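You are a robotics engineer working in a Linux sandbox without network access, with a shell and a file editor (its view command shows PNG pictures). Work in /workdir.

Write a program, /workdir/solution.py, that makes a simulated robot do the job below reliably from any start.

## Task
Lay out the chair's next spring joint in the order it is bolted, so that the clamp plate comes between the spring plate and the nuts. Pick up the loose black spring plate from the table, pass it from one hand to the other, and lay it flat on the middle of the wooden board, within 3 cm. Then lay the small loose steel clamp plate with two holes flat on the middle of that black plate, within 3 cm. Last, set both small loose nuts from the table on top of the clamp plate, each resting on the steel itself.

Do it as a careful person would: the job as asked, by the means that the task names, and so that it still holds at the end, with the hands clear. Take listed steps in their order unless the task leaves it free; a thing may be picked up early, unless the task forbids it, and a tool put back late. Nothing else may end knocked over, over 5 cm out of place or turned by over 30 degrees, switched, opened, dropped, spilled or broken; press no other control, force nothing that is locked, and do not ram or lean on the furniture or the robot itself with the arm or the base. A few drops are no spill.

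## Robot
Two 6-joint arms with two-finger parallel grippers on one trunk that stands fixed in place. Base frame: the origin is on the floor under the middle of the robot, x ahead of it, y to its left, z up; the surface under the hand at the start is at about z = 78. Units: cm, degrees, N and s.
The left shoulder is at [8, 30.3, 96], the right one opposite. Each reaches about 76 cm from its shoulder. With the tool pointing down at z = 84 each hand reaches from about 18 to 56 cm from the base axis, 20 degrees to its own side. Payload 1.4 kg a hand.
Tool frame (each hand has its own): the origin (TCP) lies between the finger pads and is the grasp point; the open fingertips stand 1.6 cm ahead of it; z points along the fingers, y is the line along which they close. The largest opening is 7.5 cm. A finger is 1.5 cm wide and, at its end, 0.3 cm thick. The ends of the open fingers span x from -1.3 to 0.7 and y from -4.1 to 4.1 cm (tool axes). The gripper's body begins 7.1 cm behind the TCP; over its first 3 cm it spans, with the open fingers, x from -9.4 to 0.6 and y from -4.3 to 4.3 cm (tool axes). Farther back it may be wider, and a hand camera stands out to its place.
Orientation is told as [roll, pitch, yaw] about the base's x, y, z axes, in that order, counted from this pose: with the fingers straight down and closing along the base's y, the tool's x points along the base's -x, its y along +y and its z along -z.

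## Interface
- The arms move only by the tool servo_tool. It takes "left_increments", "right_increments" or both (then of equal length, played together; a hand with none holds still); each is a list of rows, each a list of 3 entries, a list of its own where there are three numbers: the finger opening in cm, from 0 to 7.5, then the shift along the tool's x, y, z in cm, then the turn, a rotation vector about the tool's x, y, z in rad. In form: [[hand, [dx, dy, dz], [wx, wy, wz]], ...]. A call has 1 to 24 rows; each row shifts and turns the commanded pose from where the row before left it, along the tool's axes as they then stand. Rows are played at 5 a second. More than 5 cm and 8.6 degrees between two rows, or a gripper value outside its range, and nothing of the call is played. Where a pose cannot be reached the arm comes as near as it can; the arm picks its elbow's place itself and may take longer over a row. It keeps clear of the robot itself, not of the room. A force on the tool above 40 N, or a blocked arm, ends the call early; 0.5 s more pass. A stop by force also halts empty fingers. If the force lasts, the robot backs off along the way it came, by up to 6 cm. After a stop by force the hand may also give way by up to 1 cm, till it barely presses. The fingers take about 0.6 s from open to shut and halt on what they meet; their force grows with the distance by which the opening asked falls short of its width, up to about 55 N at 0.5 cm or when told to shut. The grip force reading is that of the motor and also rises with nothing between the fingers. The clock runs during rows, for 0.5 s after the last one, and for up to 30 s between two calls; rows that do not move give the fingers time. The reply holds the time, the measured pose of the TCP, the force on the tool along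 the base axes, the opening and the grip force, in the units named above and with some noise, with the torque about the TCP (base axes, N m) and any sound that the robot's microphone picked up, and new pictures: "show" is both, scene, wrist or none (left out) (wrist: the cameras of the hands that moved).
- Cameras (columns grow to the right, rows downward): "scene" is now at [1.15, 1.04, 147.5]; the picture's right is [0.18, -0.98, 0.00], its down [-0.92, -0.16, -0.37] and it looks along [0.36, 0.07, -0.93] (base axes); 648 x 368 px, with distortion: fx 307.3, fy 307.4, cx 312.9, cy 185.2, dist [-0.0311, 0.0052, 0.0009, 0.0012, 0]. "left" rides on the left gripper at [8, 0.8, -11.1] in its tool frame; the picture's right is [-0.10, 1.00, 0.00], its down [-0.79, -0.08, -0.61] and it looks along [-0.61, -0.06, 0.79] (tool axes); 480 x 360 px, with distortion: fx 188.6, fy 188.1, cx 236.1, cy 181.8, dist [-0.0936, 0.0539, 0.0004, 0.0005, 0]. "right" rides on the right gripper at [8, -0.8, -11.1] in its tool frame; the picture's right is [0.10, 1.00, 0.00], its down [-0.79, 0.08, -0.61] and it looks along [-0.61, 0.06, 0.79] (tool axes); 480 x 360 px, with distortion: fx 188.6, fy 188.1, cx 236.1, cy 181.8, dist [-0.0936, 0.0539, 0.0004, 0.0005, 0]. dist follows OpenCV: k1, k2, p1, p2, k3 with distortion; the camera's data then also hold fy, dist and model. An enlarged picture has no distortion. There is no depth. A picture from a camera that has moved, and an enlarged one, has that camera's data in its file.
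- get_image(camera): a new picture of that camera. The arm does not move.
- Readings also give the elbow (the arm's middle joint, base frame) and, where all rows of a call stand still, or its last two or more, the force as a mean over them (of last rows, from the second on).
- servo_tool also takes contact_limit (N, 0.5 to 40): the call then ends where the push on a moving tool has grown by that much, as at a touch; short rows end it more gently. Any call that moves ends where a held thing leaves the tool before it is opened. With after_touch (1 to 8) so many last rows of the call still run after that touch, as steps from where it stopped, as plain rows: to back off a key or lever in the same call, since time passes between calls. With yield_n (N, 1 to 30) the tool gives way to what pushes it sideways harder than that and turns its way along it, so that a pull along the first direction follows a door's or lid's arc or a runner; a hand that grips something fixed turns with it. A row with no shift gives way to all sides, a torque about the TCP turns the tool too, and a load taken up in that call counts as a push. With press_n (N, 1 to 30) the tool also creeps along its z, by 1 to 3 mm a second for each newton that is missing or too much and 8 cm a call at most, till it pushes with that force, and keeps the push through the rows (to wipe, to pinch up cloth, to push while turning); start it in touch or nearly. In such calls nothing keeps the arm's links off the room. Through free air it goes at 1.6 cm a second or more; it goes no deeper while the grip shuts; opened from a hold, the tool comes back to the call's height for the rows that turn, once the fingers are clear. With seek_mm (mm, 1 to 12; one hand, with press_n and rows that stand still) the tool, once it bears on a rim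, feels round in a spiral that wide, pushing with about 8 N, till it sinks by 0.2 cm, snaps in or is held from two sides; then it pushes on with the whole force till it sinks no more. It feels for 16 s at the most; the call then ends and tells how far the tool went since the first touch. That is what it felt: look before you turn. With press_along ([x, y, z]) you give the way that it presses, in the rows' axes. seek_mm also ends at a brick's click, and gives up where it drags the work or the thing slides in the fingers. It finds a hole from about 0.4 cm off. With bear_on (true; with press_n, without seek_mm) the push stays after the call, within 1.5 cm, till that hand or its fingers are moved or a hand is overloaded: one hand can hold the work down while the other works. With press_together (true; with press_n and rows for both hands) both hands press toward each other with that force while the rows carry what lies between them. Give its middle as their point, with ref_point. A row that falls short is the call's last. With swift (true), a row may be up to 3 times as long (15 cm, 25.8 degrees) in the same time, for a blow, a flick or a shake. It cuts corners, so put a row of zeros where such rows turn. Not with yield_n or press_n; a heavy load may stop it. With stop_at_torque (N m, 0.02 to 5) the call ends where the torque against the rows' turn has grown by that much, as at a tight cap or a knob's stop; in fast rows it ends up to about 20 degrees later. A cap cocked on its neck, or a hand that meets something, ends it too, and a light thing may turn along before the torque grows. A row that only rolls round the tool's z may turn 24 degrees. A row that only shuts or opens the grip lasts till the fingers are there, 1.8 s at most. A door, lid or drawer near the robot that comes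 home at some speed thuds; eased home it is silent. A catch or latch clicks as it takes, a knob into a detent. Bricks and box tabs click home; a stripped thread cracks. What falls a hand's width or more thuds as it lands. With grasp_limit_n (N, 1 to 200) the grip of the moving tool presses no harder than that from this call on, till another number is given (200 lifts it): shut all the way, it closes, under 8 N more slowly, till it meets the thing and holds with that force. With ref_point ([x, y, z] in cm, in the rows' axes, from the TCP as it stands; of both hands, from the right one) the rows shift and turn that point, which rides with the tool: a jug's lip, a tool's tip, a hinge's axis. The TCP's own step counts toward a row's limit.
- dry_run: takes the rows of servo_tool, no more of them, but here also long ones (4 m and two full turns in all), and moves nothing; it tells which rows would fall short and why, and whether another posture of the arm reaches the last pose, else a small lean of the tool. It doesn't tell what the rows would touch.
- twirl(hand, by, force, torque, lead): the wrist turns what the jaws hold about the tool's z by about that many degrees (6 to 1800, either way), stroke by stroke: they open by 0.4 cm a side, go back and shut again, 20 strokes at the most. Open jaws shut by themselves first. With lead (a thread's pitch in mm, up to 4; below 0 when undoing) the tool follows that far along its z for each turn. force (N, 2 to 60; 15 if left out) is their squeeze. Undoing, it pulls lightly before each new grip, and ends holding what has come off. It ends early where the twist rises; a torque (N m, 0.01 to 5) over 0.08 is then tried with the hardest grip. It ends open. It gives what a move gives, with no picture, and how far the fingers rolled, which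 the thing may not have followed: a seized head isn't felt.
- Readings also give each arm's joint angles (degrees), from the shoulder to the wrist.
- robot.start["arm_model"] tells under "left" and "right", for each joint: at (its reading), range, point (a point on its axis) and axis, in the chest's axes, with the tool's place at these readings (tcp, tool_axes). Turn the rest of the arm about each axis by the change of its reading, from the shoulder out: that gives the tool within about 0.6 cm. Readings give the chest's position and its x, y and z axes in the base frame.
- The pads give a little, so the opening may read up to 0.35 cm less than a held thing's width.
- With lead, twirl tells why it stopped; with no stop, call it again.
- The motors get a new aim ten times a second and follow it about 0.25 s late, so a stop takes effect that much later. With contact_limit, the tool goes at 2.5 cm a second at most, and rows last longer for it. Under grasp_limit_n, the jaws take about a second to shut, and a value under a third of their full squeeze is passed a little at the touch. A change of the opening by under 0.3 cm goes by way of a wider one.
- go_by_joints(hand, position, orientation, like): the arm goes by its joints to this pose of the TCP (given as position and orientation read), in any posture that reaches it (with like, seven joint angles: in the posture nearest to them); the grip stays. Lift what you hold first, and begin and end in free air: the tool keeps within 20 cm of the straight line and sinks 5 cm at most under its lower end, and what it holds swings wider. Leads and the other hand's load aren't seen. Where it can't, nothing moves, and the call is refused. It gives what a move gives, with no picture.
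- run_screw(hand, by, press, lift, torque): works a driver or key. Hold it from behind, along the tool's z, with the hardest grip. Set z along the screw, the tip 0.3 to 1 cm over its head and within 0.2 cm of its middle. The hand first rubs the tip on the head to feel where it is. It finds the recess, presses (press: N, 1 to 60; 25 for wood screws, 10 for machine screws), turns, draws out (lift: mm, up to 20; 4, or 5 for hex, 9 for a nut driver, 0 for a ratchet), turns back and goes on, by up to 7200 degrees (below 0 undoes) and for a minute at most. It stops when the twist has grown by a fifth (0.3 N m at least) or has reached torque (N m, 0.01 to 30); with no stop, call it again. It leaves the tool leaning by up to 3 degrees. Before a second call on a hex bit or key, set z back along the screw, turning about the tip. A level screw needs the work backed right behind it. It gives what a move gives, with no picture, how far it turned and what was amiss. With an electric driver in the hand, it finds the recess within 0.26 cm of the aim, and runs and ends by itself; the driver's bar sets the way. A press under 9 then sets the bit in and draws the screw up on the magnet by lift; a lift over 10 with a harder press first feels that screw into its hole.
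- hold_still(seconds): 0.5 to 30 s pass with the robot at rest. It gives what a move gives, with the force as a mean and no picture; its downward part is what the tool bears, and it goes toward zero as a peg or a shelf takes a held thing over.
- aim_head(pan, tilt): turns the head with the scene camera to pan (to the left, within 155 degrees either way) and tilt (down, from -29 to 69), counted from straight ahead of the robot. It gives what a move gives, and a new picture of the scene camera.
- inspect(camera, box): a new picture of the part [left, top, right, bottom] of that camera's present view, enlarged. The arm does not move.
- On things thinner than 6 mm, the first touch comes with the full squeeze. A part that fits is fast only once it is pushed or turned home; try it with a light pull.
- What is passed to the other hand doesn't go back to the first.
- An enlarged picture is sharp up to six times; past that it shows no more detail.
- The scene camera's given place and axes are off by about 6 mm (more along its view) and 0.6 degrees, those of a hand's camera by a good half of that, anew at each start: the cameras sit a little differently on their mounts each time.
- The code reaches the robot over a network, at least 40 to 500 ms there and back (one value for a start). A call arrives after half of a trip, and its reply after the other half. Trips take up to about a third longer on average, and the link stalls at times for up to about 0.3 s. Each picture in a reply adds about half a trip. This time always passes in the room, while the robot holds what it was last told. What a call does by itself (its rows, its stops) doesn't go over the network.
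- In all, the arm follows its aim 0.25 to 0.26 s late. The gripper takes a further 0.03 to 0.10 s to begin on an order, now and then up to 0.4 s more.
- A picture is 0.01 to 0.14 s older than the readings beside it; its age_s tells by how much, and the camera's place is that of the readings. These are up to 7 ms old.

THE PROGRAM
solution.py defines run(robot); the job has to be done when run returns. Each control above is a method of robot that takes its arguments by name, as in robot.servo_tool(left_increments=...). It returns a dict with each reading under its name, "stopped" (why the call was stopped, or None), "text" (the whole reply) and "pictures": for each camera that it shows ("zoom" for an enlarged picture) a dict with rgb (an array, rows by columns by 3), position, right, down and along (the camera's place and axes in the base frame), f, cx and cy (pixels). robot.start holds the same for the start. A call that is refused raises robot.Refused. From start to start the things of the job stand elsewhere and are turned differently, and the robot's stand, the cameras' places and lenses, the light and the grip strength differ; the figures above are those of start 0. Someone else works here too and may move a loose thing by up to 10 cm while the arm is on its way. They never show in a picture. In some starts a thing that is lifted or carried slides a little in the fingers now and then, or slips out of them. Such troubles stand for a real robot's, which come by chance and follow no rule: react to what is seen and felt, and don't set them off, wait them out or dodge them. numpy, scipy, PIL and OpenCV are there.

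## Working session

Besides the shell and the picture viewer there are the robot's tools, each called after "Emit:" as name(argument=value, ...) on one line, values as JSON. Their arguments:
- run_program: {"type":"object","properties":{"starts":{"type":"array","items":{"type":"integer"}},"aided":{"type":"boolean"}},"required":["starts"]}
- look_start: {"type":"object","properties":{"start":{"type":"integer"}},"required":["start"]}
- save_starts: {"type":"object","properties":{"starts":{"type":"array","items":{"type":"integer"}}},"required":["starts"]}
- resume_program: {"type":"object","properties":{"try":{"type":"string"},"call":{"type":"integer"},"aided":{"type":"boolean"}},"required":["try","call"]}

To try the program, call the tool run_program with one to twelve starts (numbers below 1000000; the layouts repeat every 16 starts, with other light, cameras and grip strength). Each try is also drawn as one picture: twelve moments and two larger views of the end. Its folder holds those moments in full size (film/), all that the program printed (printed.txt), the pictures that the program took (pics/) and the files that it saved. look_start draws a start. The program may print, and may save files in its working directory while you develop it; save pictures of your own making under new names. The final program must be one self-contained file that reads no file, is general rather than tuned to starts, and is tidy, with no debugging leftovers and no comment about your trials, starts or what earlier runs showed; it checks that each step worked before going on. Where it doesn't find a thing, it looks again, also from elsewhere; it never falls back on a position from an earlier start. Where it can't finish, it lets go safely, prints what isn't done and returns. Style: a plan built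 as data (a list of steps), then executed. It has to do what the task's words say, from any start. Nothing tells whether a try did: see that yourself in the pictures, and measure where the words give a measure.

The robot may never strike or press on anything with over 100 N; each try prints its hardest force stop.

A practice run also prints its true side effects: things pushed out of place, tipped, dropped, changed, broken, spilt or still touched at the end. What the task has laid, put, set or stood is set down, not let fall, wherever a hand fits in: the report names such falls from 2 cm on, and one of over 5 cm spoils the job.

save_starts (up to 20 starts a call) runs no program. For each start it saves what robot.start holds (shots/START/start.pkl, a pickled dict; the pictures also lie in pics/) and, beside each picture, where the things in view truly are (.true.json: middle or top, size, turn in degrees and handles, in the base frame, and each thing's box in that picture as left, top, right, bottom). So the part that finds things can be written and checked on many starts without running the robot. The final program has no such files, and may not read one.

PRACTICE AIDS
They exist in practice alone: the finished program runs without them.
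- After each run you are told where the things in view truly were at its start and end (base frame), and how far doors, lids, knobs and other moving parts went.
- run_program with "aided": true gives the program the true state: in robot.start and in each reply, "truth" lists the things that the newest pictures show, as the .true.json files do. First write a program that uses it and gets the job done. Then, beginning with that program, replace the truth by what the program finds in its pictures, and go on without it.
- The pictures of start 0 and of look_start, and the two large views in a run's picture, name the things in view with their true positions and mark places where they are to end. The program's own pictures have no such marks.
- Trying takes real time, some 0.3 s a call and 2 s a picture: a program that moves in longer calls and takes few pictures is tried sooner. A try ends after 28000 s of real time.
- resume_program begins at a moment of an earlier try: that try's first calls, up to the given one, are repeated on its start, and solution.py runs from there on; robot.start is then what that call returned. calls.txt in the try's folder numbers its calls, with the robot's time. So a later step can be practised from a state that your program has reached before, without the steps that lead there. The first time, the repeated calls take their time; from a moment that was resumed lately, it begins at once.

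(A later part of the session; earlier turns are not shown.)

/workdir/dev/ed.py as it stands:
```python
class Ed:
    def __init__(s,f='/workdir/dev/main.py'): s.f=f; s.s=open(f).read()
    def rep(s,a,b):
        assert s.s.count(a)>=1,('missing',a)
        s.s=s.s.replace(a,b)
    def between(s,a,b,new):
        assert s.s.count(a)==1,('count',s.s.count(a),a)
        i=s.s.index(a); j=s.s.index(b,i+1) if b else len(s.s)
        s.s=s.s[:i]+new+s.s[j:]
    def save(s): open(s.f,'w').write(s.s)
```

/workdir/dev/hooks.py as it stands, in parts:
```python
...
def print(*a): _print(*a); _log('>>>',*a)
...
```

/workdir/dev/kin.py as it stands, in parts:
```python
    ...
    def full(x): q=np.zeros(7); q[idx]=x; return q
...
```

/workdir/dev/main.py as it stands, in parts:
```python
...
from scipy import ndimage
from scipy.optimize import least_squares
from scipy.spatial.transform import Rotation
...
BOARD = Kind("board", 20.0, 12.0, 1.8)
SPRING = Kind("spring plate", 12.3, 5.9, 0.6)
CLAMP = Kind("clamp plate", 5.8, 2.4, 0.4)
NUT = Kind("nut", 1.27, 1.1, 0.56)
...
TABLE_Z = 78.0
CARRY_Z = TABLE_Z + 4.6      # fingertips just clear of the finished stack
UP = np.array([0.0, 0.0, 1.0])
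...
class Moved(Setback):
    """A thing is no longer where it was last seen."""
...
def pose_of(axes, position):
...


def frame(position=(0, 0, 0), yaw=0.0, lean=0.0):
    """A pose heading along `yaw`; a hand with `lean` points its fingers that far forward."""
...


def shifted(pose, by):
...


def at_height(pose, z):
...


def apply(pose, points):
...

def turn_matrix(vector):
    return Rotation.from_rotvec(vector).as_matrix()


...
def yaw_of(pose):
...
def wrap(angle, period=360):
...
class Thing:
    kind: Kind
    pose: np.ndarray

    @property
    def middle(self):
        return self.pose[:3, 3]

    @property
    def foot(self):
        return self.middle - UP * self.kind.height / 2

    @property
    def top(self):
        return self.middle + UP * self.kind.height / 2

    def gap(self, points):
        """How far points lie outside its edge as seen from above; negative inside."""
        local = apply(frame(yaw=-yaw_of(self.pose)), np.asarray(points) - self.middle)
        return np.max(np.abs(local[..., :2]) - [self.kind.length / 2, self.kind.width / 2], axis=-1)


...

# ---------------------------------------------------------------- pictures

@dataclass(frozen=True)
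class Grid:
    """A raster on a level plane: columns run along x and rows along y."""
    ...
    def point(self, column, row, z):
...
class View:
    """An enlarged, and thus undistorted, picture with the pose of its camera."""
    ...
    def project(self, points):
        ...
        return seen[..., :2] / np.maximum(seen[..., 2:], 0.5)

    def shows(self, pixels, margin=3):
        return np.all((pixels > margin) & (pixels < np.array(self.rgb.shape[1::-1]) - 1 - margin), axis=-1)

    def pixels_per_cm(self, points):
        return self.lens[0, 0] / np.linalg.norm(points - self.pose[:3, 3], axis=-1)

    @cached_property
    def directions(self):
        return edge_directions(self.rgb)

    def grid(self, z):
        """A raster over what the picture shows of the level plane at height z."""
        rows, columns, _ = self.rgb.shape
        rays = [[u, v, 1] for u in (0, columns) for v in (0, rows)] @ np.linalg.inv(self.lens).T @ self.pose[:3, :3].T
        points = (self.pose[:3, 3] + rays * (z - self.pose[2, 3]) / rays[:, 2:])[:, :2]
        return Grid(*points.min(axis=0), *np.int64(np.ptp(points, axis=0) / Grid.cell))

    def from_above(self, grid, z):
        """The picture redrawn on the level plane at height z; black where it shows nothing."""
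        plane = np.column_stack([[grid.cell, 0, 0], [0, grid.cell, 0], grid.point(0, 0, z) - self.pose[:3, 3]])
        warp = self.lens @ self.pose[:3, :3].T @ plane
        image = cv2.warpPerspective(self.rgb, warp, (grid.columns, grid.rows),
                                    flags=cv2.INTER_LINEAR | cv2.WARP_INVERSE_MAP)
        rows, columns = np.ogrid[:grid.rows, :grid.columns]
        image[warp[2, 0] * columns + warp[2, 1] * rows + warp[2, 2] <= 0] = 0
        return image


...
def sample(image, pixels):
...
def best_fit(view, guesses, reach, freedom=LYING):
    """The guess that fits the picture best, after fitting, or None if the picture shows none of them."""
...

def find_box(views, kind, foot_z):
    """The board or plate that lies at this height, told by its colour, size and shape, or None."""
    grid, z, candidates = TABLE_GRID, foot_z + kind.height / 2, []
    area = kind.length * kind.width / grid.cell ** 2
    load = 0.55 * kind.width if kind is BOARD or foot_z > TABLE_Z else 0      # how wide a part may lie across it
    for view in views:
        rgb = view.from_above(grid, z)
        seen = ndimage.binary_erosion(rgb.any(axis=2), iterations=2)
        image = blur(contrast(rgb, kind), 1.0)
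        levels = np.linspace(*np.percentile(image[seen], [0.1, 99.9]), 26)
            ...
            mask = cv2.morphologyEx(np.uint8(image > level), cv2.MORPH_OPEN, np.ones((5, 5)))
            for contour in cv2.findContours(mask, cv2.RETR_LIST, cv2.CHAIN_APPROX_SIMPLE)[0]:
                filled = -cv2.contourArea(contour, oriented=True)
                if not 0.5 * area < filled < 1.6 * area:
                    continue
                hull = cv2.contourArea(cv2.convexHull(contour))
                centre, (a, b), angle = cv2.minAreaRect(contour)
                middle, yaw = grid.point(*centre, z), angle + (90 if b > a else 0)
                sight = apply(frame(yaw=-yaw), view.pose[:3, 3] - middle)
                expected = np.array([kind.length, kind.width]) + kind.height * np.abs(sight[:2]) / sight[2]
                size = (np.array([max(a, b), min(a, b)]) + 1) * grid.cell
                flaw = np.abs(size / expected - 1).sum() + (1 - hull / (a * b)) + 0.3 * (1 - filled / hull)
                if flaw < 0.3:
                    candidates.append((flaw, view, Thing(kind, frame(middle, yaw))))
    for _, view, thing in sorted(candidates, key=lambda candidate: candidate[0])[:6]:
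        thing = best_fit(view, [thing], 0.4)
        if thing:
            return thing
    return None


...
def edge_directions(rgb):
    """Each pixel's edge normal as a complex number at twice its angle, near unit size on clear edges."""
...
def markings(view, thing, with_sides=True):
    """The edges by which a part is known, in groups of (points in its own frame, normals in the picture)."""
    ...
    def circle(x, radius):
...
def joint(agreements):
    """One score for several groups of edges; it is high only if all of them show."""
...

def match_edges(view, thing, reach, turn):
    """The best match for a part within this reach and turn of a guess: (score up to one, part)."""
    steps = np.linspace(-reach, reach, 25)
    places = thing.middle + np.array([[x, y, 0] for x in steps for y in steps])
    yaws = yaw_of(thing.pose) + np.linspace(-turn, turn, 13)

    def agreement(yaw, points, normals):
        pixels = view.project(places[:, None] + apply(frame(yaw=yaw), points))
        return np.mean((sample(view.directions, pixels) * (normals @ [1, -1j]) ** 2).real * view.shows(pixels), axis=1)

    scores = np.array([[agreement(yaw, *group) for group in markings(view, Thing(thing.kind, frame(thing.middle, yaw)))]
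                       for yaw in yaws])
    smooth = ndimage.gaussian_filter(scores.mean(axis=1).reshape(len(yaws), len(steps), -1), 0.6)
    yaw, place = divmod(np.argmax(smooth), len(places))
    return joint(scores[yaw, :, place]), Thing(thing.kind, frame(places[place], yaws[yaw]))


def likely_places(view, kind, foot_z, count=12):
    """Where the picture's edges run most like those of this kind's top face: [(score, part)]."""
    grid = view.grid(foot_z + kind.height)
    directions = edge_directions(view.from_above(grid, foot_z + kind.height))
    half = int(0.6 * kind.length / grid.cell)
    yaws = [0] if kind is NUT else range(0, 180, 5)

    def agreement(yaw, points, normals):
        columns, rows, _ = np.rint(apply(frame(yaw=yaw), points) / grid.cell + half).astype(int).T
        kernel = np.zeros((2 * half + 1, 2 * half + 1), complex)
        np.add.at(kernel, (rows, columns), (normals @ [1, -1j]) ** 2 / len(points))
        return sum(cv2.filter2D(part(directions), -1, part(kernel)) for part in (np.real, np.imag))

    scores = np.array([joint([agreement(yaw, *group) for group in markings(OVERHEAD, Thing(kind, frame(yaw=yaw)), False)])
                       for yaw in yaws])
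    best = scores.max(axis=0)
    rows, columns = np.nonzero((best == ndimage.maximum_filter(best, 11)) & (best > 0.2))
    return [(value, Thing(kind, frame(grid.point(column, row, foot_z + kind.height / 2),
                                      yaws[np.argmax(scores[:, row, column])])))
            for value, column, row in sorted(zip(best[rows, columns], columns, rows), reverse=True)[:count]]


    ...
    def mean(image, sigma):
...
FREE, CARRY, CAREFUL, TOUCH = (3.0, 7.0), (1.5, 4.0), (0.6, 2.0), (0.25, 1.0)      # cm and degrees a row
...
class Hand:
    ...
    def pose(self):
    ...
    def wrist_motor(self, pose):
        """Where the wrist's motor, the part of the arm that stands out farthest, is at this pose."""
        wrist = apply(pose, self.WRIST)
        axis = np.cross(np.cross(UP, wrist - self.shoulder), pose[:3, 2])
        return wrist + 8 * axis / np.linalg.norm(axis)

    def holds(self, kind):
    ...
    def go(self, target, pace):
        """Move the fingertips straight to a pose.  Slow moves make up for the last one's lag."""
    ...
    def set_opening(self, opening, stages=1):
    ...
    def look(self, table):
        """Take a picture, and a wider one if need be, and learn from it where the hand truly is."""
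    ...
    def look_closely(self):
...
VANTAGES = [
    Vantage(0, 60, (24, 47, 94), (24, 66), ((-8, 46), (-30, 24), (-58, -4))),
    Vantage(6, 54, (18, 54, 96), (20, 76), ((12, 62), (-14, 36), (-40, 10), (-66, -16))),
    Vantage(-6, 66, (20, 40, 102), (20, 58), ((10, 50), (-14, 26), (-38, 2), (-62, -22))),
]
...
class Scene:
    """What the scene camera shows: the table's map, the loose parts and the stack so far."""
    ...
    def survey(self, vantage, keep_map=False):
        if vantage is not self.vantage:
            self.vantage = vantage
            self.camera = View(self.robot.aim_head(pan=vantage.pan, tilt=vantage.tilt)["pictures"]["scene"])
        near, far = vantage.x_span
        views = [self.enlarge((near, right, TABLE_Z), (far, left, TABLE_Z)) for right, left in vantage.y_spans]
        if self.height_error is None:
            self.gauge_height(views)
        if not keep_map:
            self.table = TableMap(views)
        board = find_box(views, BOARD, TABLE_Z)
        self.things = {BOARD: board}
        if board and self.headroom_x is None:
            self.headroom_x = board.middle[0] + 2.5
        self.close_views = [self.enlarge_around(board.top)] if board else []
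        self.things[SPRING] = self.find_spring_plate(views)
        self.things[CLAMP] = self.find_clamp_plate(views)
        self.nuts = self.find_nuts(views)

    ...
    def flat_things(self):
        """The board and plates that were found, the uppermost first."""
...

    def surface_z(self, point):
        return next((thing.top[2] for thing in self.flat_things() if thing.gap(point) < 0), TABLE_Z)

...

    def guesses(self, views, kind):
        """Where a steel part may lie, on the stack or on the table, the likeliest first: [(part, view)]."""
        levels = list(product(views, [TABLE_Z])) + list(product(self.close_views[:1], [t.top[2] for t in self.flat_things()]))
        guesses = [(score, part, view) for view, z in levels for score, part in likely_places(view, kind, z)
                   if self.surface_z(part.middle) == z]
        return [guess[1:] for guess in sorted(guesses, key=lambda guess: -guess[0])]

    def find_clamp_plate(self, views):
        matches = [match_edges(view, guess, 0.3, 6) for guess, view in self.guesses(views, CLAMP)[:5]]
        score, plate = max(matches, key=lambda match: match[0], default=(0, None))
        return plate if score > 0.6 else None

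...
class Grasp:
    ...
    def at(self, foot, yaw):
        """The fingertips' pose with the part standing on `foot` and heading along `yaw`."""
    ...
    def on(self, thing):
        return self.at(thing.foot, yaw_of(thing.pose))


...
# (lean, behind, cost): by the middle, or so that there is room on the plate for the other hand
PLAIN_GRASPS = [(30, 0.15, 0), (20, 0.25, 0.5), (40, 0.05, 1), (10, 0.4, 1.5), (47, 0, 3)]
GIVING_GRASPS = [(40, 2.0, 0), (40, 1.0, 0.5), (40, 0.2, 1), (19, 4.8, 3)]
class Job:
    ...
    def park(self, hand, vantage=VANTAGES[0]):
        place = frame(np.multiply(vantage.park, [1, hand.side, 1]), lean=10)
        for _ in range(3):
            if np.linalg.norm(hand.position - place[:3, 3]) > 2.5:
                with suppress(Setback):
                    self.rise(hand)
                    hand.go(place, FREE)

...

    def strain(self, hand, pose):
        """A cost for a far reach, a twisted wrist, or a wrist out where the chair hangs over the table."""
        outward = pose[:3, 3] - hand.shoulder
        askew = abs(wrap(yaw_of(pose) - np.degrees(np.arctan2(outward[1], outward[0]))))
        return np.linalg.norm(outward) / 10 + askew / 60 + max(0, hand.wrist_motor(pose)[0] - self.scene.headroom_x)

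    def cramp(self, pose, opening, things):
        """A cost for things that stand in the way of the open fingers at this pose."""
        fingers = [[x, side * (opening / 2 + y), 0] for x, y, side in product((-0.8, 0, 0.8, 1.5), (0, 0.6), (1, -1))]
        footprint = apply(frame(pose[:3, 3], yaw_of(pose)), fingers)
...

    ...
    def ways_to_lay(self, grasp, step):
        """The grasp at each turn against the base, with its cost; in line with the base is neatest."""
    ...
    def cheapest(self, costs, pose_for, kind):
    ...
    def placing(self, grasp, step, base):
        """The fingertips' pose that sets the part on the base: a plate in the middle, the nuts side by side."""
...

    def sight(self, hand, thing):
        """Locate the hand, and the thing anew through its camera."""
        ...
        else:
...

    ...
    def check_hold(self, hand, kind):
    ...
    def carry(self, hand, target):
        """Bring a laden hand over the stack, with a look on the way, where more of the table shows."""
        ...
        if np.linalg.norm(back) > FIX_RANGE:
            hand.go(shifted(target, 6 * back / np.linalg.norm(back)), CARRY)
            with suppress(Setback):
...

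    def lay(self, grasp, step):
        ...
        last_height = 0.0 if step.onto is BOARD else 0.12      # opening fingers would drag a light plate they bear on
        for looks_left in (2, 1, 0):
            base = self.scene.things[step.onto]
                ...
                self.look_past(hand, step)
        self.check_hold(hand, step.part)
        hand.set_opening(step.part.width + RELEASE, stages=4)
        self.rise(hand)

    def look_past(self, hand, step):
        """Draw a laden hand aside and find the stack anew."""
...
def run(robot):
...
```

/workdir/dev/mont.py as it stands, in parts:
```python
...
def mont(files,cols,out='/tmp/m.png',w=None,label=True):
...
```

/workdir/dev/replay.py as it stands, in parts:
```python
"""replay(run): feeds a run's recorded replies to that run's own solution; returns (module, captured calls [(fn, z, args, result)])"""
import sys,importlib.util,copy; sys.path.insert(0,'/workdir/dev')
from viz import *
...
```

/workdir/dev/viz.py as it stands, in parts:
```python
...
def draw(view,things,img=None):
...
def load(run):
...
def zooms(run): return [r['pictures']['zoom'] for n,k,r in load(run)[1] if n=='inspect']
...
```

Emit:
run_program(starts=[0,2,3,7,9,14], aided=true)

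```text
start 0: the program ran to its end; ended at 414 s after 248 calls; force stops 0; side effects: none; picture: runs/014_start0/film.png
truly, at the start (base frame, cm): new spring plate middle [36.9, -15.1, 78.3], turned 0.0 degrees; backing board top [40.0, 9.0, 79.8], turned -90.0 degrees; loose clamp plate middle [31.3, 21.2, 78.2], turned 0.0 degrees; swivel rocker chair middle [75.0, 34.1, 106.3], turned -114.0 degrees; combination spanner middle [67.0, -4.2, 78.3], turned -172.0 degrees; release button of the drill battery middle [67.0, -7.1, 80.7], slid to -0.0 (shut 0.0, open 0.2); drill battery middle [66.4, -11.9, 80.8], turned 87.0 degrees
truly, at the end (base frame, cm): new spring plate middle [38.9, 3.7, 80.1], turned 120.0 degrees; backing board top [38.9, 3.0, 79.8], turned -90.0 degrees; loose clamp plate middle [38.8, 3.5, 80.6], turned 30.0 degrees; upper rear outer nut middle [38.1, 4.4, 81.1], turned -120.0 degrees; upper rear inner nut middle [39.3, 2.5, 81.1], turned -120.0 degrees
truly, parts that move: release button of the drill battery slides from 0 (shut) to 2 (open) mm: -0 at the start, -0 to -0 on the way, -0 at the end; drill trigger slides from 0 (shut) to 8 (open) mm: -0 at the start, -0 to -0 on the way, -0 at the end; drill direction switch slides from -4 (shut) to 4 (open) mm: -3.5 at the start, -3.5 to -3.5 on the way, -3.5 at the end; drill chuck turns from 0 (shut) to 360 (open) degrees: -0 at the start, -0 to -0 on the way, -0 at the end
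pass the spring plate over and lay it on the board
  setback: the left arm stopped: injected drop
pass the spring plate over and lay it on the board
  setback: the board is not where it was
lay the clamp plate on the spring plate
  setback: the left arm stopped: injected drop
lay the clamp plate on the spring plate
set the first nut on the clamp plate
  setback: the left arm stopped: injected drop
set the first nut on the clamp plate
  setback: the left arm stopped: injected drop
set the first nut on the clamp plate
set the second nut on the clamp plate

start 2: the program ran to its end; ended at 344 s after 201 calls; force stops 0; side effects: none; picture: runs/014_start2/film.png
truly, at the start (base frame, cm): new spring plate middle [48.1, -37.3, 78.3], turned 0.0 degrees; backing board top [50.0, 4.0, 79.8], turned -90.0 degrees; loose clamp plate middle [43.0, 18.0, 78.2], turned 0.0 degrees
truly, at the end (base frame, cm): new spring plate middle [49.9, 3.3, 80.1], turned 119.0 degrees; backing board top [50.2, 3.8, 79.8], turned -91.0 degrees; loose clamp plate middle [49.6, 4.0, 80.6], turned 47.0 degrees; upper rear outer nut middle [48.9, 5.3, 81.1], turned -103.0 degrees; upper rear inner nut middle [50.0, 3.5, 81.1], turned -103.0 degrees
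truly, parts that move: release button of the drill battery slides from 0 (shut) to 2 (open) mm: -0 at the start, -0 to -0 on the way, -0 at the end; drill trigger slides from 0 (shut) to 8 (open) mm: -0 at the start, -0 to -0 on the way, -0 at the end; drill direction switch slides from -4 (shut) to 4 (open) mm: -3.5 at the start, -3.5 to -3.5 on the way, -3.5 at the end; drill chuck turns from 0 (shut) to 360 (open) degrees: -0 at the start, -0 to -0 on the way, -0 at the end
pass the spring plate over and lay it on the board
lay the clamp plate on the spring plate
  setback: the left arm stopped: injected drop
lay the clamp plate on the spring plate
  setback: the clamp plate is not where it was
lay the clamp plate on the spring plate
  setback: the clamp plate is not where it was
lay the clamp plate on the spring plate
set the first nut on the clamp plate
  setback: the left arm stopped: injected drop
set the second nut on the clamp plate
  setback: the left arm stopped: injected drop
set the second nut on the clamp plate

start 3: the program ran to its end; ended at 315 s after 179 calls; force stops 0; side effects: none; picture: runs/014_start3/film.png
truly, at the start (base frame, cm): new spring plate middle [42.0, -36.4, 78.3], turned 0.0 degrees; backing board top [45.0, 4.0, 79.8], turned -90.0 degrees; loose clamp plate middle [37.0, 20.5, 78.2], turned 0.0 degrees
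truly, at the end (base frame, cm): new spring plate middle [44.9, 4.0, 80.1], turned 135.0 degrees; backing board top [45.0, 4.0, 79.8], turned -90.0 degrees; loose clamp plate middle [44.9, 3.9, 80.6], turned 45.0 degrees; upper rear outer nut middle [43.8, 4.8, 81.1], turned -105.0 degrees; upper rear inner nut middle [45.5, 3.4, 81.1], turned -105.0 degrees
truly, parts that move: release button of the drill battery slides from 0 (shut) to 2 (open) mm: -0 at the start, -0 to -0 on the way, -0 at the end; drill chuck turns from 0 (shut) to 360 (open) degrees: -0 at the start, -0 to -0 on the way, -0 at the end; drill trigger slides from 0 (shut) to 8 (open) mm: -0 at the start, -0 to -0 on the way, -0 at the end
pass the spring plate over and lay it on the board
  setback: the left arm stopped: injected drop
pass the spring plate over and lay it on the board
lay the clamp plate on the spring plate
  setback: the left arm stopped: injected drop
lay the clamp plate on the spring plate
set the first nut on the clamp plate
set the second nut on the clamp plate
  setback: the left arm stopped: injected drop

start 7: the program ran to its end; ended at 419 s after 235 calls; force stops 0; side effects: none; picture: runs/014_start7/film.png
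truly, at the start (base frame, cm): new spring plate middle [46.5, -20.4, 78.3], turned 0.0 degrees; backing board top [50.0, -1.0, 79.8], turned -90.0 degrees; loose clamp plate middle [41.1, 15.8, 78.2], turned 0.0 degrees
truly, at the end (base frame, cm): new spring plate middle [50.2, -1.1, 80.1], turned 119.0 degrees; backing board top [50.0, -1.0, 79.8], turned -90.0 degrees; loose clamp plate middle [50.2, -1.4, 80.6], turned 31.0 degrees; upper rear outer nut middle [50.8, -2.4, 81.1], turned -136.0 degrees; upper rear inner nut middle [49.5, -0.5, 81.1], turned -179.0 degrees
truly, parts that move: drill direction switch slides from -4 (shut) to 4 (open) mm: -3.5 at the start, -3.5 to -3.5 on the way, -3.5 at the end; release button of the drill battery slides from 0 (shut) to 2 (open) mm: -0 at the start, -0 to -0 on the way, -0 at the end; drill trigger slides from 0 (shut) to 8 (open) mm: -0 at the start, -0 to -0 on the way, -0 at the end; drill chuck turns from 0 (shut) to 360 (open) degrees: -0 at the start, -0 to -0 on the way, -0 at the end
pass the spring plate over and lay it on the board
  setback: the right arm stopped: injected drop
pass the spring plate over and lay it on the board
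lay the clamp plate on the spring plate
  setback: the left arm stopped: injected drop
lay the clamp plate on the spring plate
set the first nut on the clamp plate
  setback: the left arm stopped: injected drop
set the first nut on the clamp plate
  setback: the left arm stopped: injected drop
set the first nut on the clamp plate
set the second nut on the clamp plate

start 9: the program ran to its end; ended at 449 s after 233 calls; force stops 0; side effects: none; picture: runs/014_start9/film.png
truly, at the start (base frame, cm): new spring plate middle [41.2, -41.9, 78.3], turned 0.0 degrees; backing board top [45.0, -1.0, 79.8], turned -90.0 degrees; loose clamp plate middle [36.4, 15.1, 78.2], turned 0.0 degrees
truly, at the end (base frame, cm): new spring plate middle [44.7, -1.4, 80.1], turned 118.0 degrees; backing board top [45.0, -1.0, 79.8], turned -90.0 degrees; loose clamp plate middle [43.8, 0.2, 80.6], turned 29.0 degrees; upper rear outer nut middle [42.8, 1.1, 81.1], turned -122.0 degrees; upper rear inner nut middle [44.2, -0.5, 81.1], turned -121.0 degrees; combination spanner middle [64.5, 60.0, 78.3], turned -78.0 degrees
truly, parts that move: drill trigger slides from 0 (shut) to 8 (open) mm: -0 at the start, -0 to -0 on the way, -0 at the end; release button of the drill battery slides from 0 (shut) to 2 (open) mm: -0 at the start, -0 to -0 on the way, -0 at the end; drill chuck turns from 0 (shut) to 360 (open) degrees: -0 at the start, -0 to -0 on the way, -0 at the end; drill direction switch slides from -4 (shut) to 4 (open) mm: -3.5 at the start, -3.5 to -3.5 on the way, -3.5 at the end
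pass the spring plate over and lay it on the board
  setback: the left arm stopped: injected drop
pass the spring plate over and lay it on the board
  setback: the board is not where it was
lay the clamp plate on the spring plate
  setback: the left arm stopped: injected drop
set the first nut on the clamp plate
  setback: the left arm stopped: injected drop
set the first nut on the clamp plate
  setback: the left arm stopped: injected drop
set the first nut on the clamp plate
set the second nut on the clamp plate

start 14: the program ran to its end; ended at 393 s after 243 calls; force stops 0; side effects: none; picture: runs/014_start14/film.png
truly, at the start (base frame, cm): new spring plate middle [36.6, -40.1, 78.3], turned 0.0 degrees; backing board top [40.0, -1.0, 79.8], turned -90.0 degrees; loose clamp plate middle [32.5, 16.8, 78.2], turned 0.0 degrees
truly, at the end (base frame, cm): new spring plate middle [40.1, -0.9, 80.1], turned 105.0 degrees; backing board top [40.0, -1.0, 79.8], turned -90.0 degrees; loose clamp plate middle [39.9, -1.3, 80.6], turned 29.0 degrees; upper rear outer nut middle [40.1, -1.8, 81.1], turned -122.0 degrees; upper rear inner nut middle [39.1, 0.1, 81.1], turned -122.0 degrees; combination spanner middle [59.5, 60.0, 78.3], turned -78.0 degrees
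truly, parts that move: drill trigger slides from 0 (shut) to 8 (open) mm: -0 at the start, -0 to -0 on the way, -0 at the end; drill direction switch slides from -4 (shut) to 4 (open) mm: -3.5 at the start, -3.5 to -3.5 on the way, -3.5 at the end; release button of the drill battery slides from 0 (shut) to 2 (open) mm: -0 at the start, -0 to -0 on the way, -0 at the end; drill chuck turns from 0 (shut) to 360 (open) degrees: -0 at the start, -0 to -0 on the way, -0 at the end
pass the spring plate over and lay it on the board
  setback: the right arm stopped: injected drop
pass the spring plate over and lay it on the board
lay the clamp plate on the spring plate
  setback: the left arm stopped: injected drop
lay the clamp plate on the spring plate
set the first nut on the clamp plate
  setback: the left arm stopped: injected drop
set the first nut on the clamp plate
  setback: the nut is not where it was
set the first nut on the clamp plate
  setback: the left arm stopped: injected drop
set the first nut on the clamp plate
set the second nut on the clamp plate
```

```bash
cd /workdir && grep -n "INJECT\|>>>\|SURVEY\|fit \|GRASP" runs/014_start9/log.txt | sed -n '/INJECT/,/clamp plate on/p' | head -24 | cut -c1-170; echo; sed -n '/INJECTED DROP clamp/,/first nut/p' runs/014_start2/log.txt | grep  "INJECT\|>>>\|SURVEY\|GRASP\|edges.*clamp\|truth"| cut -c1-200 | head -30
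```

```text
68:   !! INJECTED DROP spring-left [43.52, 3.76, 83.34]
69:>>>   setback: the left arm stopped: injected drop
76:SURVEY z18 0.32 board[44.55 -0.28 78.9 ][-0.  -0.  90.2] spring plate[42.67 -1.23 80.1 ][  0.    0.  102.1] clamp plate[35.73 15.75 78.2 ][ 0.  0. 90.] nut[44.34 19.74
77:>>> pass the spring plate over and lay it on the board
78:  GRASP left 180 30 0.15
82:      fit 1.00 spring plate[42.73 -1.19 80.1 ][  0.    0.  102.1]
87:      fit 1.00 spring plate[42.73 -1.2  80.1 ][  0.   -0.  102.1]
92:      fit 1.00 spring plate[42.73 -1.2  80.1 ][  0.   -0.  102.1]
99:  GRASP left 210 30 0.15
103:      fit 0.00 board[44.49 -0.34 78.9 ][-0.  -0.  90.4]
111:SURVEY z27 0.32 board[44.57 -0.28 78.9 ][-0.  -0.  90.2] None clamp plate[35.73 15.75 78.2 ][ 0.  0. 90.] nut[44.36 19.74 78.28][  0.   0. -30.] nut[49.4  14.71 78.28
112:  GRASP left 210 30 0.15
119:      fit 0.00 board[44.53 -0.51 78.9 ][-0. -0. 90.]
127:SURVEY z34 0.32 board[44.56 -0.29 78.9 ][-0.  -0.  90.2] None clamp plate[35.73 15.75 78.2 ][ 0.  0. 90.] nut[44.36 19.74 78.28][  0.   0. -30.] nut[49.4  14.71 78.28
128:  GRASP left 210 30 0.15
135:      fit 0.00 board[44.54 -0.43 78.9 ][-0.  -0.  90.2]
136:>>>   setback: the board is not where it was
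146:SURVEY z41 0.32 board[44.57 -0.28 78.9 ][-0.  -0.  90.3] spring plate[44.12 -0.79 80.1 ][  0.    0.  118.7] clamp plate[35.73 15.75 78.2 ][ 0.  0. 90.] nut[44.34 19.7
147:>>> lay the clamp plate on the spring plate
173:   !! INJECTED DROP clamp [44.38, -0.84, 83.67]
174:>>>   setback: the left arm stopped: injected drop
180:SURVEY z50 0.32 board[44.57 -0.29 78.9 ][-0.  -0.  90.3] spring plate[44.12 -0.79 80.1 ][  0.    0.  118.7] clamp plate[42.88  0.58 80.6 ][  0.   0. 118.] nut[44.34 1
181:>>> set the first nut on the clamp plate
182:  GRASP left 0 30 0.15

   !! INJECTED DROP clamp [45.24, 13.35, 84.23]
>>>   setback: the left arm stopped: injected drop
      edges z27 0.65 clamp plate[45.28 15.76 78.2 ][  0.   0. 124.]
      edges z27 0.60 clamp plate[45.3  15.76 78.2 ][  0.   0. 124.]
SURVEY z28 0.86 board[49.57  4.5  78.9 ][ 0.  -0.  90.2] spring plate[49.46  4.4  80.1 ][  0.   -0.  119.7] clamp plate[45.28 15.76 78.2 ][  0.   0. 124.] nut[49.4  24.33 78.28][  0.   0. -25.] nut[54
>>> lay the clamp plate on the spring plate
  GRASP left 180 30 0.15
      truth ing p[49.9, 3.9, 80.1]120/0 amp p[45.0, 15.1, 79.5]14/25 outer[50.0, 24.0, 78.3]-90/0 inner[55.0, 19.0, 78.3]-90/0
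      edges z29 0.33 clamp plate[44.73 15.71 78.2 ][  0.   0. 118.]
>>>   setback: the clamp plate is not where it was
      edges z33 0.64 clamp plate[45.28 15.76 78.2 ][  0.   0. 124.]
      edges z33 0.60 clamp plate[45.28 15.77 78.2 ][  0.   0. 124.]
SURVEY z34 0.86 board[49.58  4.5  78.9 ][ 0.  -0.  90.3] spring plate[49.46  4.4  80.1 ][  0.   -0.  119.7] clamp plate[45.28 15.76 78.2 ][  0.   0. 124.] nut[49.4  24.31 78.28][  0.   0. -30.] nut[54
>>> lay the clamp plate on the spring plate
  GRASP left 180 20 0.25
      truth ing p[49.9, 3.9, 80.1]120/0 amp p[45.0, 15.1, 79.5]14/25 outer[50.0, 24.0, 78.3]-90/0 inner[55.0, 19.0, 78.3]-90/0
      edges z35 0.33 clamp plate[44.98 15.31 78.2 ][  0.   0. 118.]
>>>   setback: the clamp plate is not where it was
      edges z39 0.65 clamp plate[45.28 15.76 78.2 ][  0.   0. 124.]
      edges z39 0.60 clamp plate[45.3  15.76 78.2 ][  0.   0. 124.]
SURVEY z40 0.86 board[49.57  4.5  78.9 ][ 0.  -0.  90.2] spring plate[49.46  4.4  80.1 ][  0.   -0.  119.7] clamp plate[45.28 15.76 78.2 ][  0.   0. 124.] nut[49.4  24.33 78.28][  0.   0. -25.] nut[54
>>> lay the clamp plate on the spring plate
  GRASP left 180 30 0.15
      truth ing p[49.9, 3.9, 80.1]120/0 amp p[45.0, 15.1, 79.5]14/25 outer[50.0, 24.0, 78.3]-90/0 inner[55.0, 19.0, 78.3]-90/0
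      edges z41 0.35 clamp plate[45.08 15.16 78.2 ][  0.   0. 118.]
      truth ing p[49.9, 3.9, 80.1]120/0 amp p[45.0, 15.1, 79.5]14/25 outer[50.0, 24.0, 78.3]-90/0 inner[55.0, 19.0, 78.3]-90/0
      edges z42 0.38 clamp plate[44.88 14.91 78.2 ][  0.   0. 112.]
      truth ing p[49.9, 3.9, 80.1]120/0 amp p[45.0, 15.1, 79.5]14/25 outer[50.0, 24.0, 78.3]-90/0 inner[55.0, 19.0, 78.3]-90/0
      edges z43 0.36 clamp plate[44.83 14.81 78.2 ][  0.   0. 111.]
  GRASP left 195 30 0.15
```

```bash
cd /workdir && cp dev/main.py dev/main_v014.py; python dev/replay.py runs/014_start2 runs/014_start9 runs/014_start7 runs/014_start14 | tail -1; cat > /tmp/e1.py <<'E'
import sys; sys.path.insert(0,'/workdir/dev')
from ed import Ed
e=Ed()
e.rep("import least_squares","import least_squares, linprog")
e.rep('''def turn_matrix(vector):''','''def unit(vector):
    return vector / np.linalg.norm(vector)


def turn_matrix(vector):''')
e.rep('''        axis = np.cross(np.cross(UP, wrist - self.shoulder), pose[:3, 2])
        return wrist + 8 * axis / np.linalg.norm(axis)
''','''        return wrist + 8 * unit(np.cross(np.cross(UP, wrist - self.shoulder), pose[:3, 2]))
''')
e.rep("6 * back / np.linalg.norm(back)","6 * unit(back)")
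e.rep('''

# ---------------------------------------------------------------- pictures''','''

def surface_z(things, points, margin=0.0):
    """The height of the uppermost of these things, or else of the table, under each point."""
    return np.max([np.where(thing.gap(points) < margin, thing.top[2], TABLE_Z) for thing in things]
                  + [np.full(np.shape(points)[:-1], TABLE_Z)], axis=0)


def settle(thing, eye, supports):
    """A plate that looks like this one from `eye` and rests on the supports, aslant if it is half over an edge."""
    kind = thing.kind
    rays = apply(thing.pose, [[x, 0, kind.height / 2] for x in (-1, 1)]) - eye
    footprint = list(product(*(np.linspace(-1, 1, 25) * (size / 2 - 0.2) for size in (kind.length, kind.width)), [0]))
    for _ in range(5):
        points = apply(thing.pose, footprint)
        plane = linprog(UP, (thing.middle - points) * [1, 1, 0] - UP, -surface_z(supports, points), bounds=(None, None)).x
        normal = unit(UP - plane * [1, 1, 0])
        depth = (np.r_[thing.middle[:2], plane[2]] - eye) @ normal + kind.height
        ends = eye + rays * depth / (rays @ normal)[:, None]
        along = unit(ends[1] - ends[0])
        axes = np.column_stack([along, np.cross(normal, along), normal])
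        thing = Thing(kind, pose_of(axes, ends.mean(axis=0) - normal * kind.height / 2))
    return thing


# ---------------------------------------------------------------- pictures''')
e.rep('''def find_box(views, kind, foot_z):
    """The board or plate that lies at this height, told by its colour, size and shape, or None."""''','''def find_box(views, kind, foot_z, supports=()):
    """The board or plate that lies at about this height, told by its colour, size and shape, or None."""''')
e.rep("thing = best_fit(view, [thing], 0.4)","thing = best_fit(view, [settle(thing, view.eye, supports)], 0.4)")
e.rep('''    @cached_property
    def directions''','''    @property
    def eye(self):
        return self.pose[:3, 3]

    @cached_property
    def directions''')
e.rep("np.linalg.norm(points - self.pose[:3, 3], axis=-1)","np.linalg.norm(points - self.eye, axis=-1)")
e.rep("(self.pose[:3, 3] + rays * (z - self.pose[2, 3])","(self.eye + rays * (z - self.eye[2])")
e.rep("grid.point(0, 0, z) - self.pose[:3, 3]","grid.point(0, 0, z) - self.eye")
e.rep("view.pose[:3, 3] - ","view.eye - ")
e.between("def match_edges","def likely_places",'''def match_edges(view, thing, reach, turn):
    """The best match for a part within this reach and turn of a guess: (score up to one, part)."""
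    steps = np.linspace(-reach, reach, 25)
    shifts = np.array(list(product(steps, steps, [0])))
    poses = [thing.pose @ frame(yaw=yaw) for yaw in np.linspace(-turn, turn, 13)]

    def agreement(pose, points, normals):
        pixels = view.project(shifts[:, None] + apply(pose, points))
        return np.mean((sample(view.directions, pixels) * (normals @ [1, -1j]) ** 2).real * view.shows(pixels), axis=1)

    scores = np.array([[agreement(pose, *group) for group in markings(view, Thing(thing.kind, pose))] for pose in poses])
    smooth = ndimage.gaussian_filter(scores.mean(axis=1).reshape(len(poses), len(steps), -1), 0.6)
    turned, moved = divmod(np.argmax(smooth), len(shifts))
    return joint(scores[turned, :, moved]), Thing(thing.kind, shifted(poses[turned], shifts[moved]))


''')
e.between("    def surface_z(self","    def guesses",'''    def surface_z(self, point, margin=0.0):
        return surface_z(self.flat_things(), point, margin)

    def find_spring_plate(self, views):
        supports = self.flat_things()
        return (find_box(self.close_views, SPRING, TABLE_Z + BOARD.height, supports)
                or find_box(views, SPRING, TABLE_Z, supports))

''')
e.rep("                   if self.surface_z(part.middle) == z]","                   if abs(self.surface_z(part.middle) - z) < 0.05]")
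e.rep('''        matches = [match_edges(view, guess, 0.3, 6) for guess, view in self.guesses(views, CLAMP)[:5]]
''','''        matches = [match_edges(view, settle(guess, view.eye, self.flat_things()), 0.3, 6)
                   for guess, view in self.guesses(views, CLAMP)[:6]]
''')
e.rep("        return self.at(thing.foot, yaw_of(thing.pose))","        return thing.pose @ self.at(-UP * thing.kind.height / 2, 0)")
e.between("    def strain(","    def cramp(",'''    def strain(self, hand, pose):
        """A cost for a far reach, a twisted wrist, a wrist out where the chair hangs over the table, or a low camera."""
        outward, camera = pose[:3, 3] - hand.shoulder, (pose @ hand.mount)[:3, 3]
        askew = abs(wrap(yaw_of(pose) - np.degrees(np.arctan2(outward[1], outward[0]))))
        return (np.linalg.norm(outward) / 10 + askew / 60 + max(0, hand.wrist_motor(pose)[0] - self.scene.headroom_x)
                + 4 * max(0, self.scene.surface_z(camera, margin=3) + 3.5 - camera[2]))

''')
e.rep("(47, 0, 3)","(45, 0, 3)")
e.between("    def sight(","        for _ in range(3):\n            if np.linalg.norm((hand.position - target",'''    def sight(self, hand, thing, may_be_hidden):
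        """Locate the hand, and the thing anew through its camera."""
        view = hand.look(self.scene.table)
        if thing.kind in (BOARD, SPRING):
            seen = best_fit(view, [thing], 0.5)
        else:
            view, turn = (hand.look_closely(), 30) if thing.kind is NUT else (view, 6)
            score, seen = match_edges(view, thing, 0.6, turn)
            seen = seen if score > 0.35 else None
        if not seen and not may_be_hidden:
            raise Moved(f"the {thing.kind.name} is not where it was")
        return seen or thing

    def come_down(self, hand, thing, goal, heights, may_be_hidden=False):
        """Lower the fingertips through these heights over goal(thing), looking and correcting before each."""
        for height in heights[:-1]:
            thing = self.sight(hand, thing, may_be_hidden)
            hand.go(shifted(goal(thing), UP * height), CAREFUL)
        target = goal(self.sight(hand, thing, may_be_hidden))
''')
e.between("        for looks_left in (2, 1, 0):","        self.check_hold(hand, step.part)\n        hand.set_opening(step",'''        unmoved = False
        for looks_left in (2, 1, 0):
            base = self.scene.things[step.onto]
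            grasp = self.cheapest(self.ways_to_lay(grasp, step), partial(self.placing, step=step, base=base), base.kind)
            self.carry(hand, at_height(self.placing(grasp, step, base), CARRY_Z))
            try:
                self.come_down(hand, base, partial(self.placing, grasp, step), (1.0, last_height), may_be_hidden=unmoved)
                break
            except Moved:
                if not looks_left:
                    raise
                self.look_past(hand, step)
                unmoved = np.linalg.norm(self.scene.things[step.onto].middle - base.middle) < 0.4
''')
e.save()
E
python /tmp/e1.py; cat > dev/resurvey.py <<'E'
"""resurvey.py RUN.. : run current Scene.survey on each recorded survey's pictures; prints finds that differ from the log / truth"""
import sys,re; sys.path.insert(0,'/workdir/dev')
from viz import *
from multiprocessing import Pool
def one(run):
    st,rec=load(run); groups=[]; head=None; cur=None
    for n,k,r in rec:
        if n=='aim_head': head=(k,r)
        if n=='inspect' and k['camera']=='scene':
            if cur is None: cur=[]; groups.append((head,cur))
            cur.append((k['box'],r))
        elif n!='dry_run': cur=None
    class R:
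        def aim_head(s,**k): return head[1]
        def inspect(s,camera,box): return min(g,key=lambda x:np.abs(np.subtract(x[0],box)).sum())[1]
    sc=Scene(R()); out=[]; old=[l for l in open(f'/workdir/runs/{run}/log.txt') if l.startswith('SURVEY')]; t0=time.time()
    for (head,g),l in zip(groups,old):
        sc.survey(next(v for v in VANTAGES if v.pan==head[0]['pan']),keep_map=True)
        was=[(m[0].strip(),np.array(m[1].split(),float)) for m in re.findall(r'(board|spring plate|clamp plate|nut)\[([^\]]*)\]',l)]
        now=[t for t in list(sc.things.values())+sc.nuts if t]
        diff=[t for t in now if not any(n==t.kind.name and np.linalg.norm(p-t.middle)<.12 for n,p in was)]
        gone=[(n,p) for n,p in was if not any(n==t.kind.name and np.linalg.norm(p-t.middle)<.12 for t in now)]
        if diff or gone: out.append(f"  {l.split()[1]} new {[(t.kind.name,t.middle,round(yaw_of(t.pose)),round(np.degrees(np.arccos(min(1,t.pose[2,2]))))) for t in diff]} gone {gone}")
    return '\n'.join([f'{run} {len(groups)} surveys {(time.time()-t0)/len(groups):.1f}s each']+out).replace('array','')
for o in Pool(2).map(one,[r.split('/')[-1] for r in sys.argv[1:]]): print(o)
E
python dev/resurvey.py runs/014_*
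```

```text
[169, 184, 180, 195]
Still running in the background as job /tmp/bash_jobs.1000/3322fc834043 (pid 4515).
```

```bash
top -bn1 | head -12; cat /tmp/bash_jobs.1000/3322fc834043/stderr | tail -5
```

```text
top - 15:56:21 up  2:37,  0 users,  load average: 2.36, 2.99, 2.96
Tasks: 87 total, 3 running, 84 sleep, 0 d-sleep, 0 stopped, 0 zombie
%Cpu(s): 97.6 us,  0.0 sy,  0.0 ni,  0.0 id,  0.0 wa,  0.0 hi,  0.0 si,  2.4 st 
MiB Mem :   3984.8 total,   3032.9 free,    652.6 used,    532.9 buff/cache     
MiB Swap:      0.0 total,      0.0 free,      0.0 used.   3332.1 avail Mem 

  PID USER      PR  NI    VIRT    RES    SHR S  %CPU  %MEM     TIME+ COMMAND
 4542 agent     20   0  700132 215736  31388 R  98.3   5.3   4:12.50 python3.13
 4543 agent     20   0  701228 216920  31448 R  98.3   5.3   4:11.85 python3.13
    1 root      10 -10   65984  13824  10188 S   0.0   0.3   0:42.31 process_a+
    2 root      20   0       0      0      0 S   0.0   0.0   0:00.00 kthreadd
    3 root      20   0       0      0      0 S   0.0   0.0   0:00.00 pool_work+
```

```bash
cd /workdir; cat /tmp/bash_jobs.1000/3322fc834043/stdout | cut -c1-260; cat > /tmp/p.py <<'E'
import sys,cProfile,pstats; sys.path.insert(0,'/workdir/dev'); sys.argv=['x']
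from resurvey import *
cProfile.run("print(one('013_start209'))",'/tmp/prof'); pstats.Stats('/tmp/prof').sort_stats('cumtime').print_stats(16)
E
python /tmp/p.py | cut -c1-60,130-220 | tail -22; python /tmp/p.py | grep main.py | cut -c1-120
```

```text
[169, 184, 180, 195]
014_start0 11 surveys 14.2s each
014_start14 10 surveys 14.1s each
014_start2 9 surveys 14.7s each
  z28 new [('clamp plate', ([44.44, 15.44, 79.56]), 105, 28)] gone [('clamp plate', ([45.28, 15.76, 78.2 ]))]
  z34 new [('clamp plate', ([44.45, 15.43, 79.55]), 104, 28)] gone [('clamp plate', ([45.28, 15.76, 78.2 ]))]
  z40 new [('clamp plate', ([44.43, 15.43, 79.55]), 106, 28)] gone [('clamp plate', ([45.28, 15.76, 78.2 ]))]
014_start3 7 surveys 14.2s each
014_start7 9 surveys 15.9s each
014_start9 10 surveys 15.5s each
   Ordered by: cumulative time
   List reduced from 593 to 16 due to restriction <16>

   ncalls  tottime  percall  cumtime  percall filename:linen
       10    0.021    0.002   74.255    7.426 /workdir/dev/m
       55    0.068    0.001   74.152    1.348 /workdir/dev/m
     3660    0.204    0.000   67.199    0.018 /workdir/dev/m
     3660    0.495    0.000   66.390    0.018 {built-in meth
    10980    0.064    0.000   65.895    0.006 /workdir/dev/m
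     7320   65.813    0.009   65.813    0.009 {filter2D}
     1450    0.088    0.000    6.037    0.004 /workdir/dev/m
     4255    1.012    0.000    5.573    0.001 /workdir/dev/m
     1610    0.024    0.000    5.436    0.003 /workdir/dev/m
     5800    0.021    0.000    5.411    0.001 /workdir/dev/m
       40    0.013    0.000    5.172    0.129 /workdir/dev/m
     1820    0.315    0.000    3.199    0.002 /workdir/dev/m
   364574    3.163    0.000    3.163    0.000 {method 'reduc
        5    0.000    0.000    2.344    0.469 /workdir/dev/m
   228465    0.096    0.000    1.447    0.000 {method 'sum' 


       10    0.011    0.001   67.067    6.707 /workdir/dev/main.py:753(guesses)
       55    0.062    0.001   66.986    1.218 /workdir/dev/main.py:423(likely_places)
     3660    0.146    0.000   60.943    0.017 /workdir/dev/main.py:430(agreement)
    10980    0.048    0.000   59.947    0.005 /workdir/dev/main.py:434(<genexpr>)
     1450    0.075    0.000    5.274    0.004 /workdir/dev/main.py:384(markings)
     4255    0.889    0.000    4.863    0.001 /workdir/dev/main.py:268(outline)
     1610    0.022    0.000    4.737    0.003 /workdir/dev/main.py:388(trace)
     5800    0.019    0.000    4.715    0.001 /workdir/dev/main.py:389(<genexpr>)
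       40    0.010    0.000    4.462    0.112 /workdir/dev/main.py:407(match_edges)
     1820    0.264    0.000    2.783    0.002 /workdir/dev/main.py:413(agreement)
        5    0.000    0.000    1.975    0.395 /workdir/dev/main.py:766(find_nuts)
```

```bash
cd /workdir; cat > /tmp/e1.py <<'E'
import sys; sys.path.insert(0,'/workdir/dev')
from ed import Ed
e=Ed()
e.rep("    def grid(self, z):","    def grid(self, z, cell):")
e.rep("*np.int64(np.ptp(points, axis=0) / Grid.cell))","*np.int64(np.ptp(points, axis=0) / cell), cell)")
e.between("    grid = view.grid(foot_z + kind.height)","\n    def agreement(yaw",'''    cell, yaws = (0.1, [0]) if kind is NUT else (0.2, range(0, 180, 6))
    grid = view.grid(foot_z + kind.height, cell)
    directions = edge_directions(view.from_above(grid, foot_z + kind.height))
    half = int(0.6 * kind.length / cell)
''')
e.rep("points) / grid.cell + half)","points) / cell + half)")
e.rep('''        for t in (np.arange(count) + 1) / (count + 1):
            points.append(np.average(shape[[a, b]], axis=0, weights=[(1 - t) / depths[a], t / depths[b]]))
            normals.append(np.array([along[1], -along[0]]) / max(length, 1e-6))
''','''        weights = np.linspace([1, 0], [0, 1], count + 2)[1:-1] / depths[[a, b]]
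        points.extend(weights @ shape[[a, b]] / weights.sum(axis=1, keepdims=True))
        normals.extend([np.array([along[1], -along[0]]) / max(length, 1e-6)] * count)
''')
e.save()
E
python /tmp/e1.py; time python dev/resurvey.py runs/014_* runs/013_* runs/010_start2 | cut -c1-200
```

```text
014_start0 11 surveys 4.1s each
014_start14 10 surveys 4.0s each
014_start2 9 surveys 4.0s each
  z28 new [('clamp plate', ([44.42, 15.42, 79.55]), 105, 28)] gone [('clamp plate', ([45.28, 15.76, 78.2 ]))]
  z34 new [('clamp plate', ([44.44, 15.43, 79.56]), 105, 28)] gone [('clamp plate', ([45.28, 15.76, 78.2 ]))]
  z40 new [('clamp plate', ([44.42, 15.42, 79.55]), 105, 28)] gone [('clamp plate', ([45.28, 15.76, 78.2 ]))]
014_start3 7 surveys 4.1s each
014_start7 9 surveys 4.1s each
014_start9 10 surveys 4.3s each
013_start208 5 surveys 4.2s each
013_start209 5 surveys 4.4s each
013_start210 6 surveys 4.2s each
013_start211 5 surveys 4.2s each
013_start212 5 surveys 4.4s each
013_start213 5 surveys 4.3s each
013_start214 5 surveys 4.3s each
013_start215 5 surveys 4.1s each
010_start2 6 surveys 5.6s each
  z4 new [('nut', ([ 41.89, -62.77,  78.28]), -30, 0)] gone [('nut', ([54.37, 19.4 , 78.28]))]
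  z36 new [('clamp plate', ([56.64,  0.77, 80.6 ]), 154, 0)] gone []
  z43 new [('clamp plate', ([56.57,  0.74, 80.6 ]), 154, 0)] gone []
  z50 new [('clamp plate', ([56.7 ,  0.79, 80.6 ]), 154, 0)] gone []
real	3m43.675s
user	7m15.597s
sys	0m2.731s
```

```bash
cd /workdir; cat > /tmp/t9.py <<'E'
import sys; sys.path.insert(0,'/workdir/dev')
from viz import *
Z=zooms('010_start2'); ims=[]
for z in (2,37,38,40):
    v=View(Z[z]); v.pose[2,3]-=.89
    c=likely_places(v,NUT,78); im=draw(v,[])
    for s,t in c:
        m=match_edges(v,t,.36,30)[0]; p=v.project(t.middle).astype(int)
        cv2.circle(im,tuple(p.tolist()),9,(0,255,0),1); cv2.putText(im,f'{s*100:.0f}/{m*100:.0f}',(int(p[0])-20,int(p[1])+22),0,.4,(0,255,255),1)
    ims.append(im)
mont(ims,2,w=800)
E
python /tmp/t9.py
```

```text
(no output)
```

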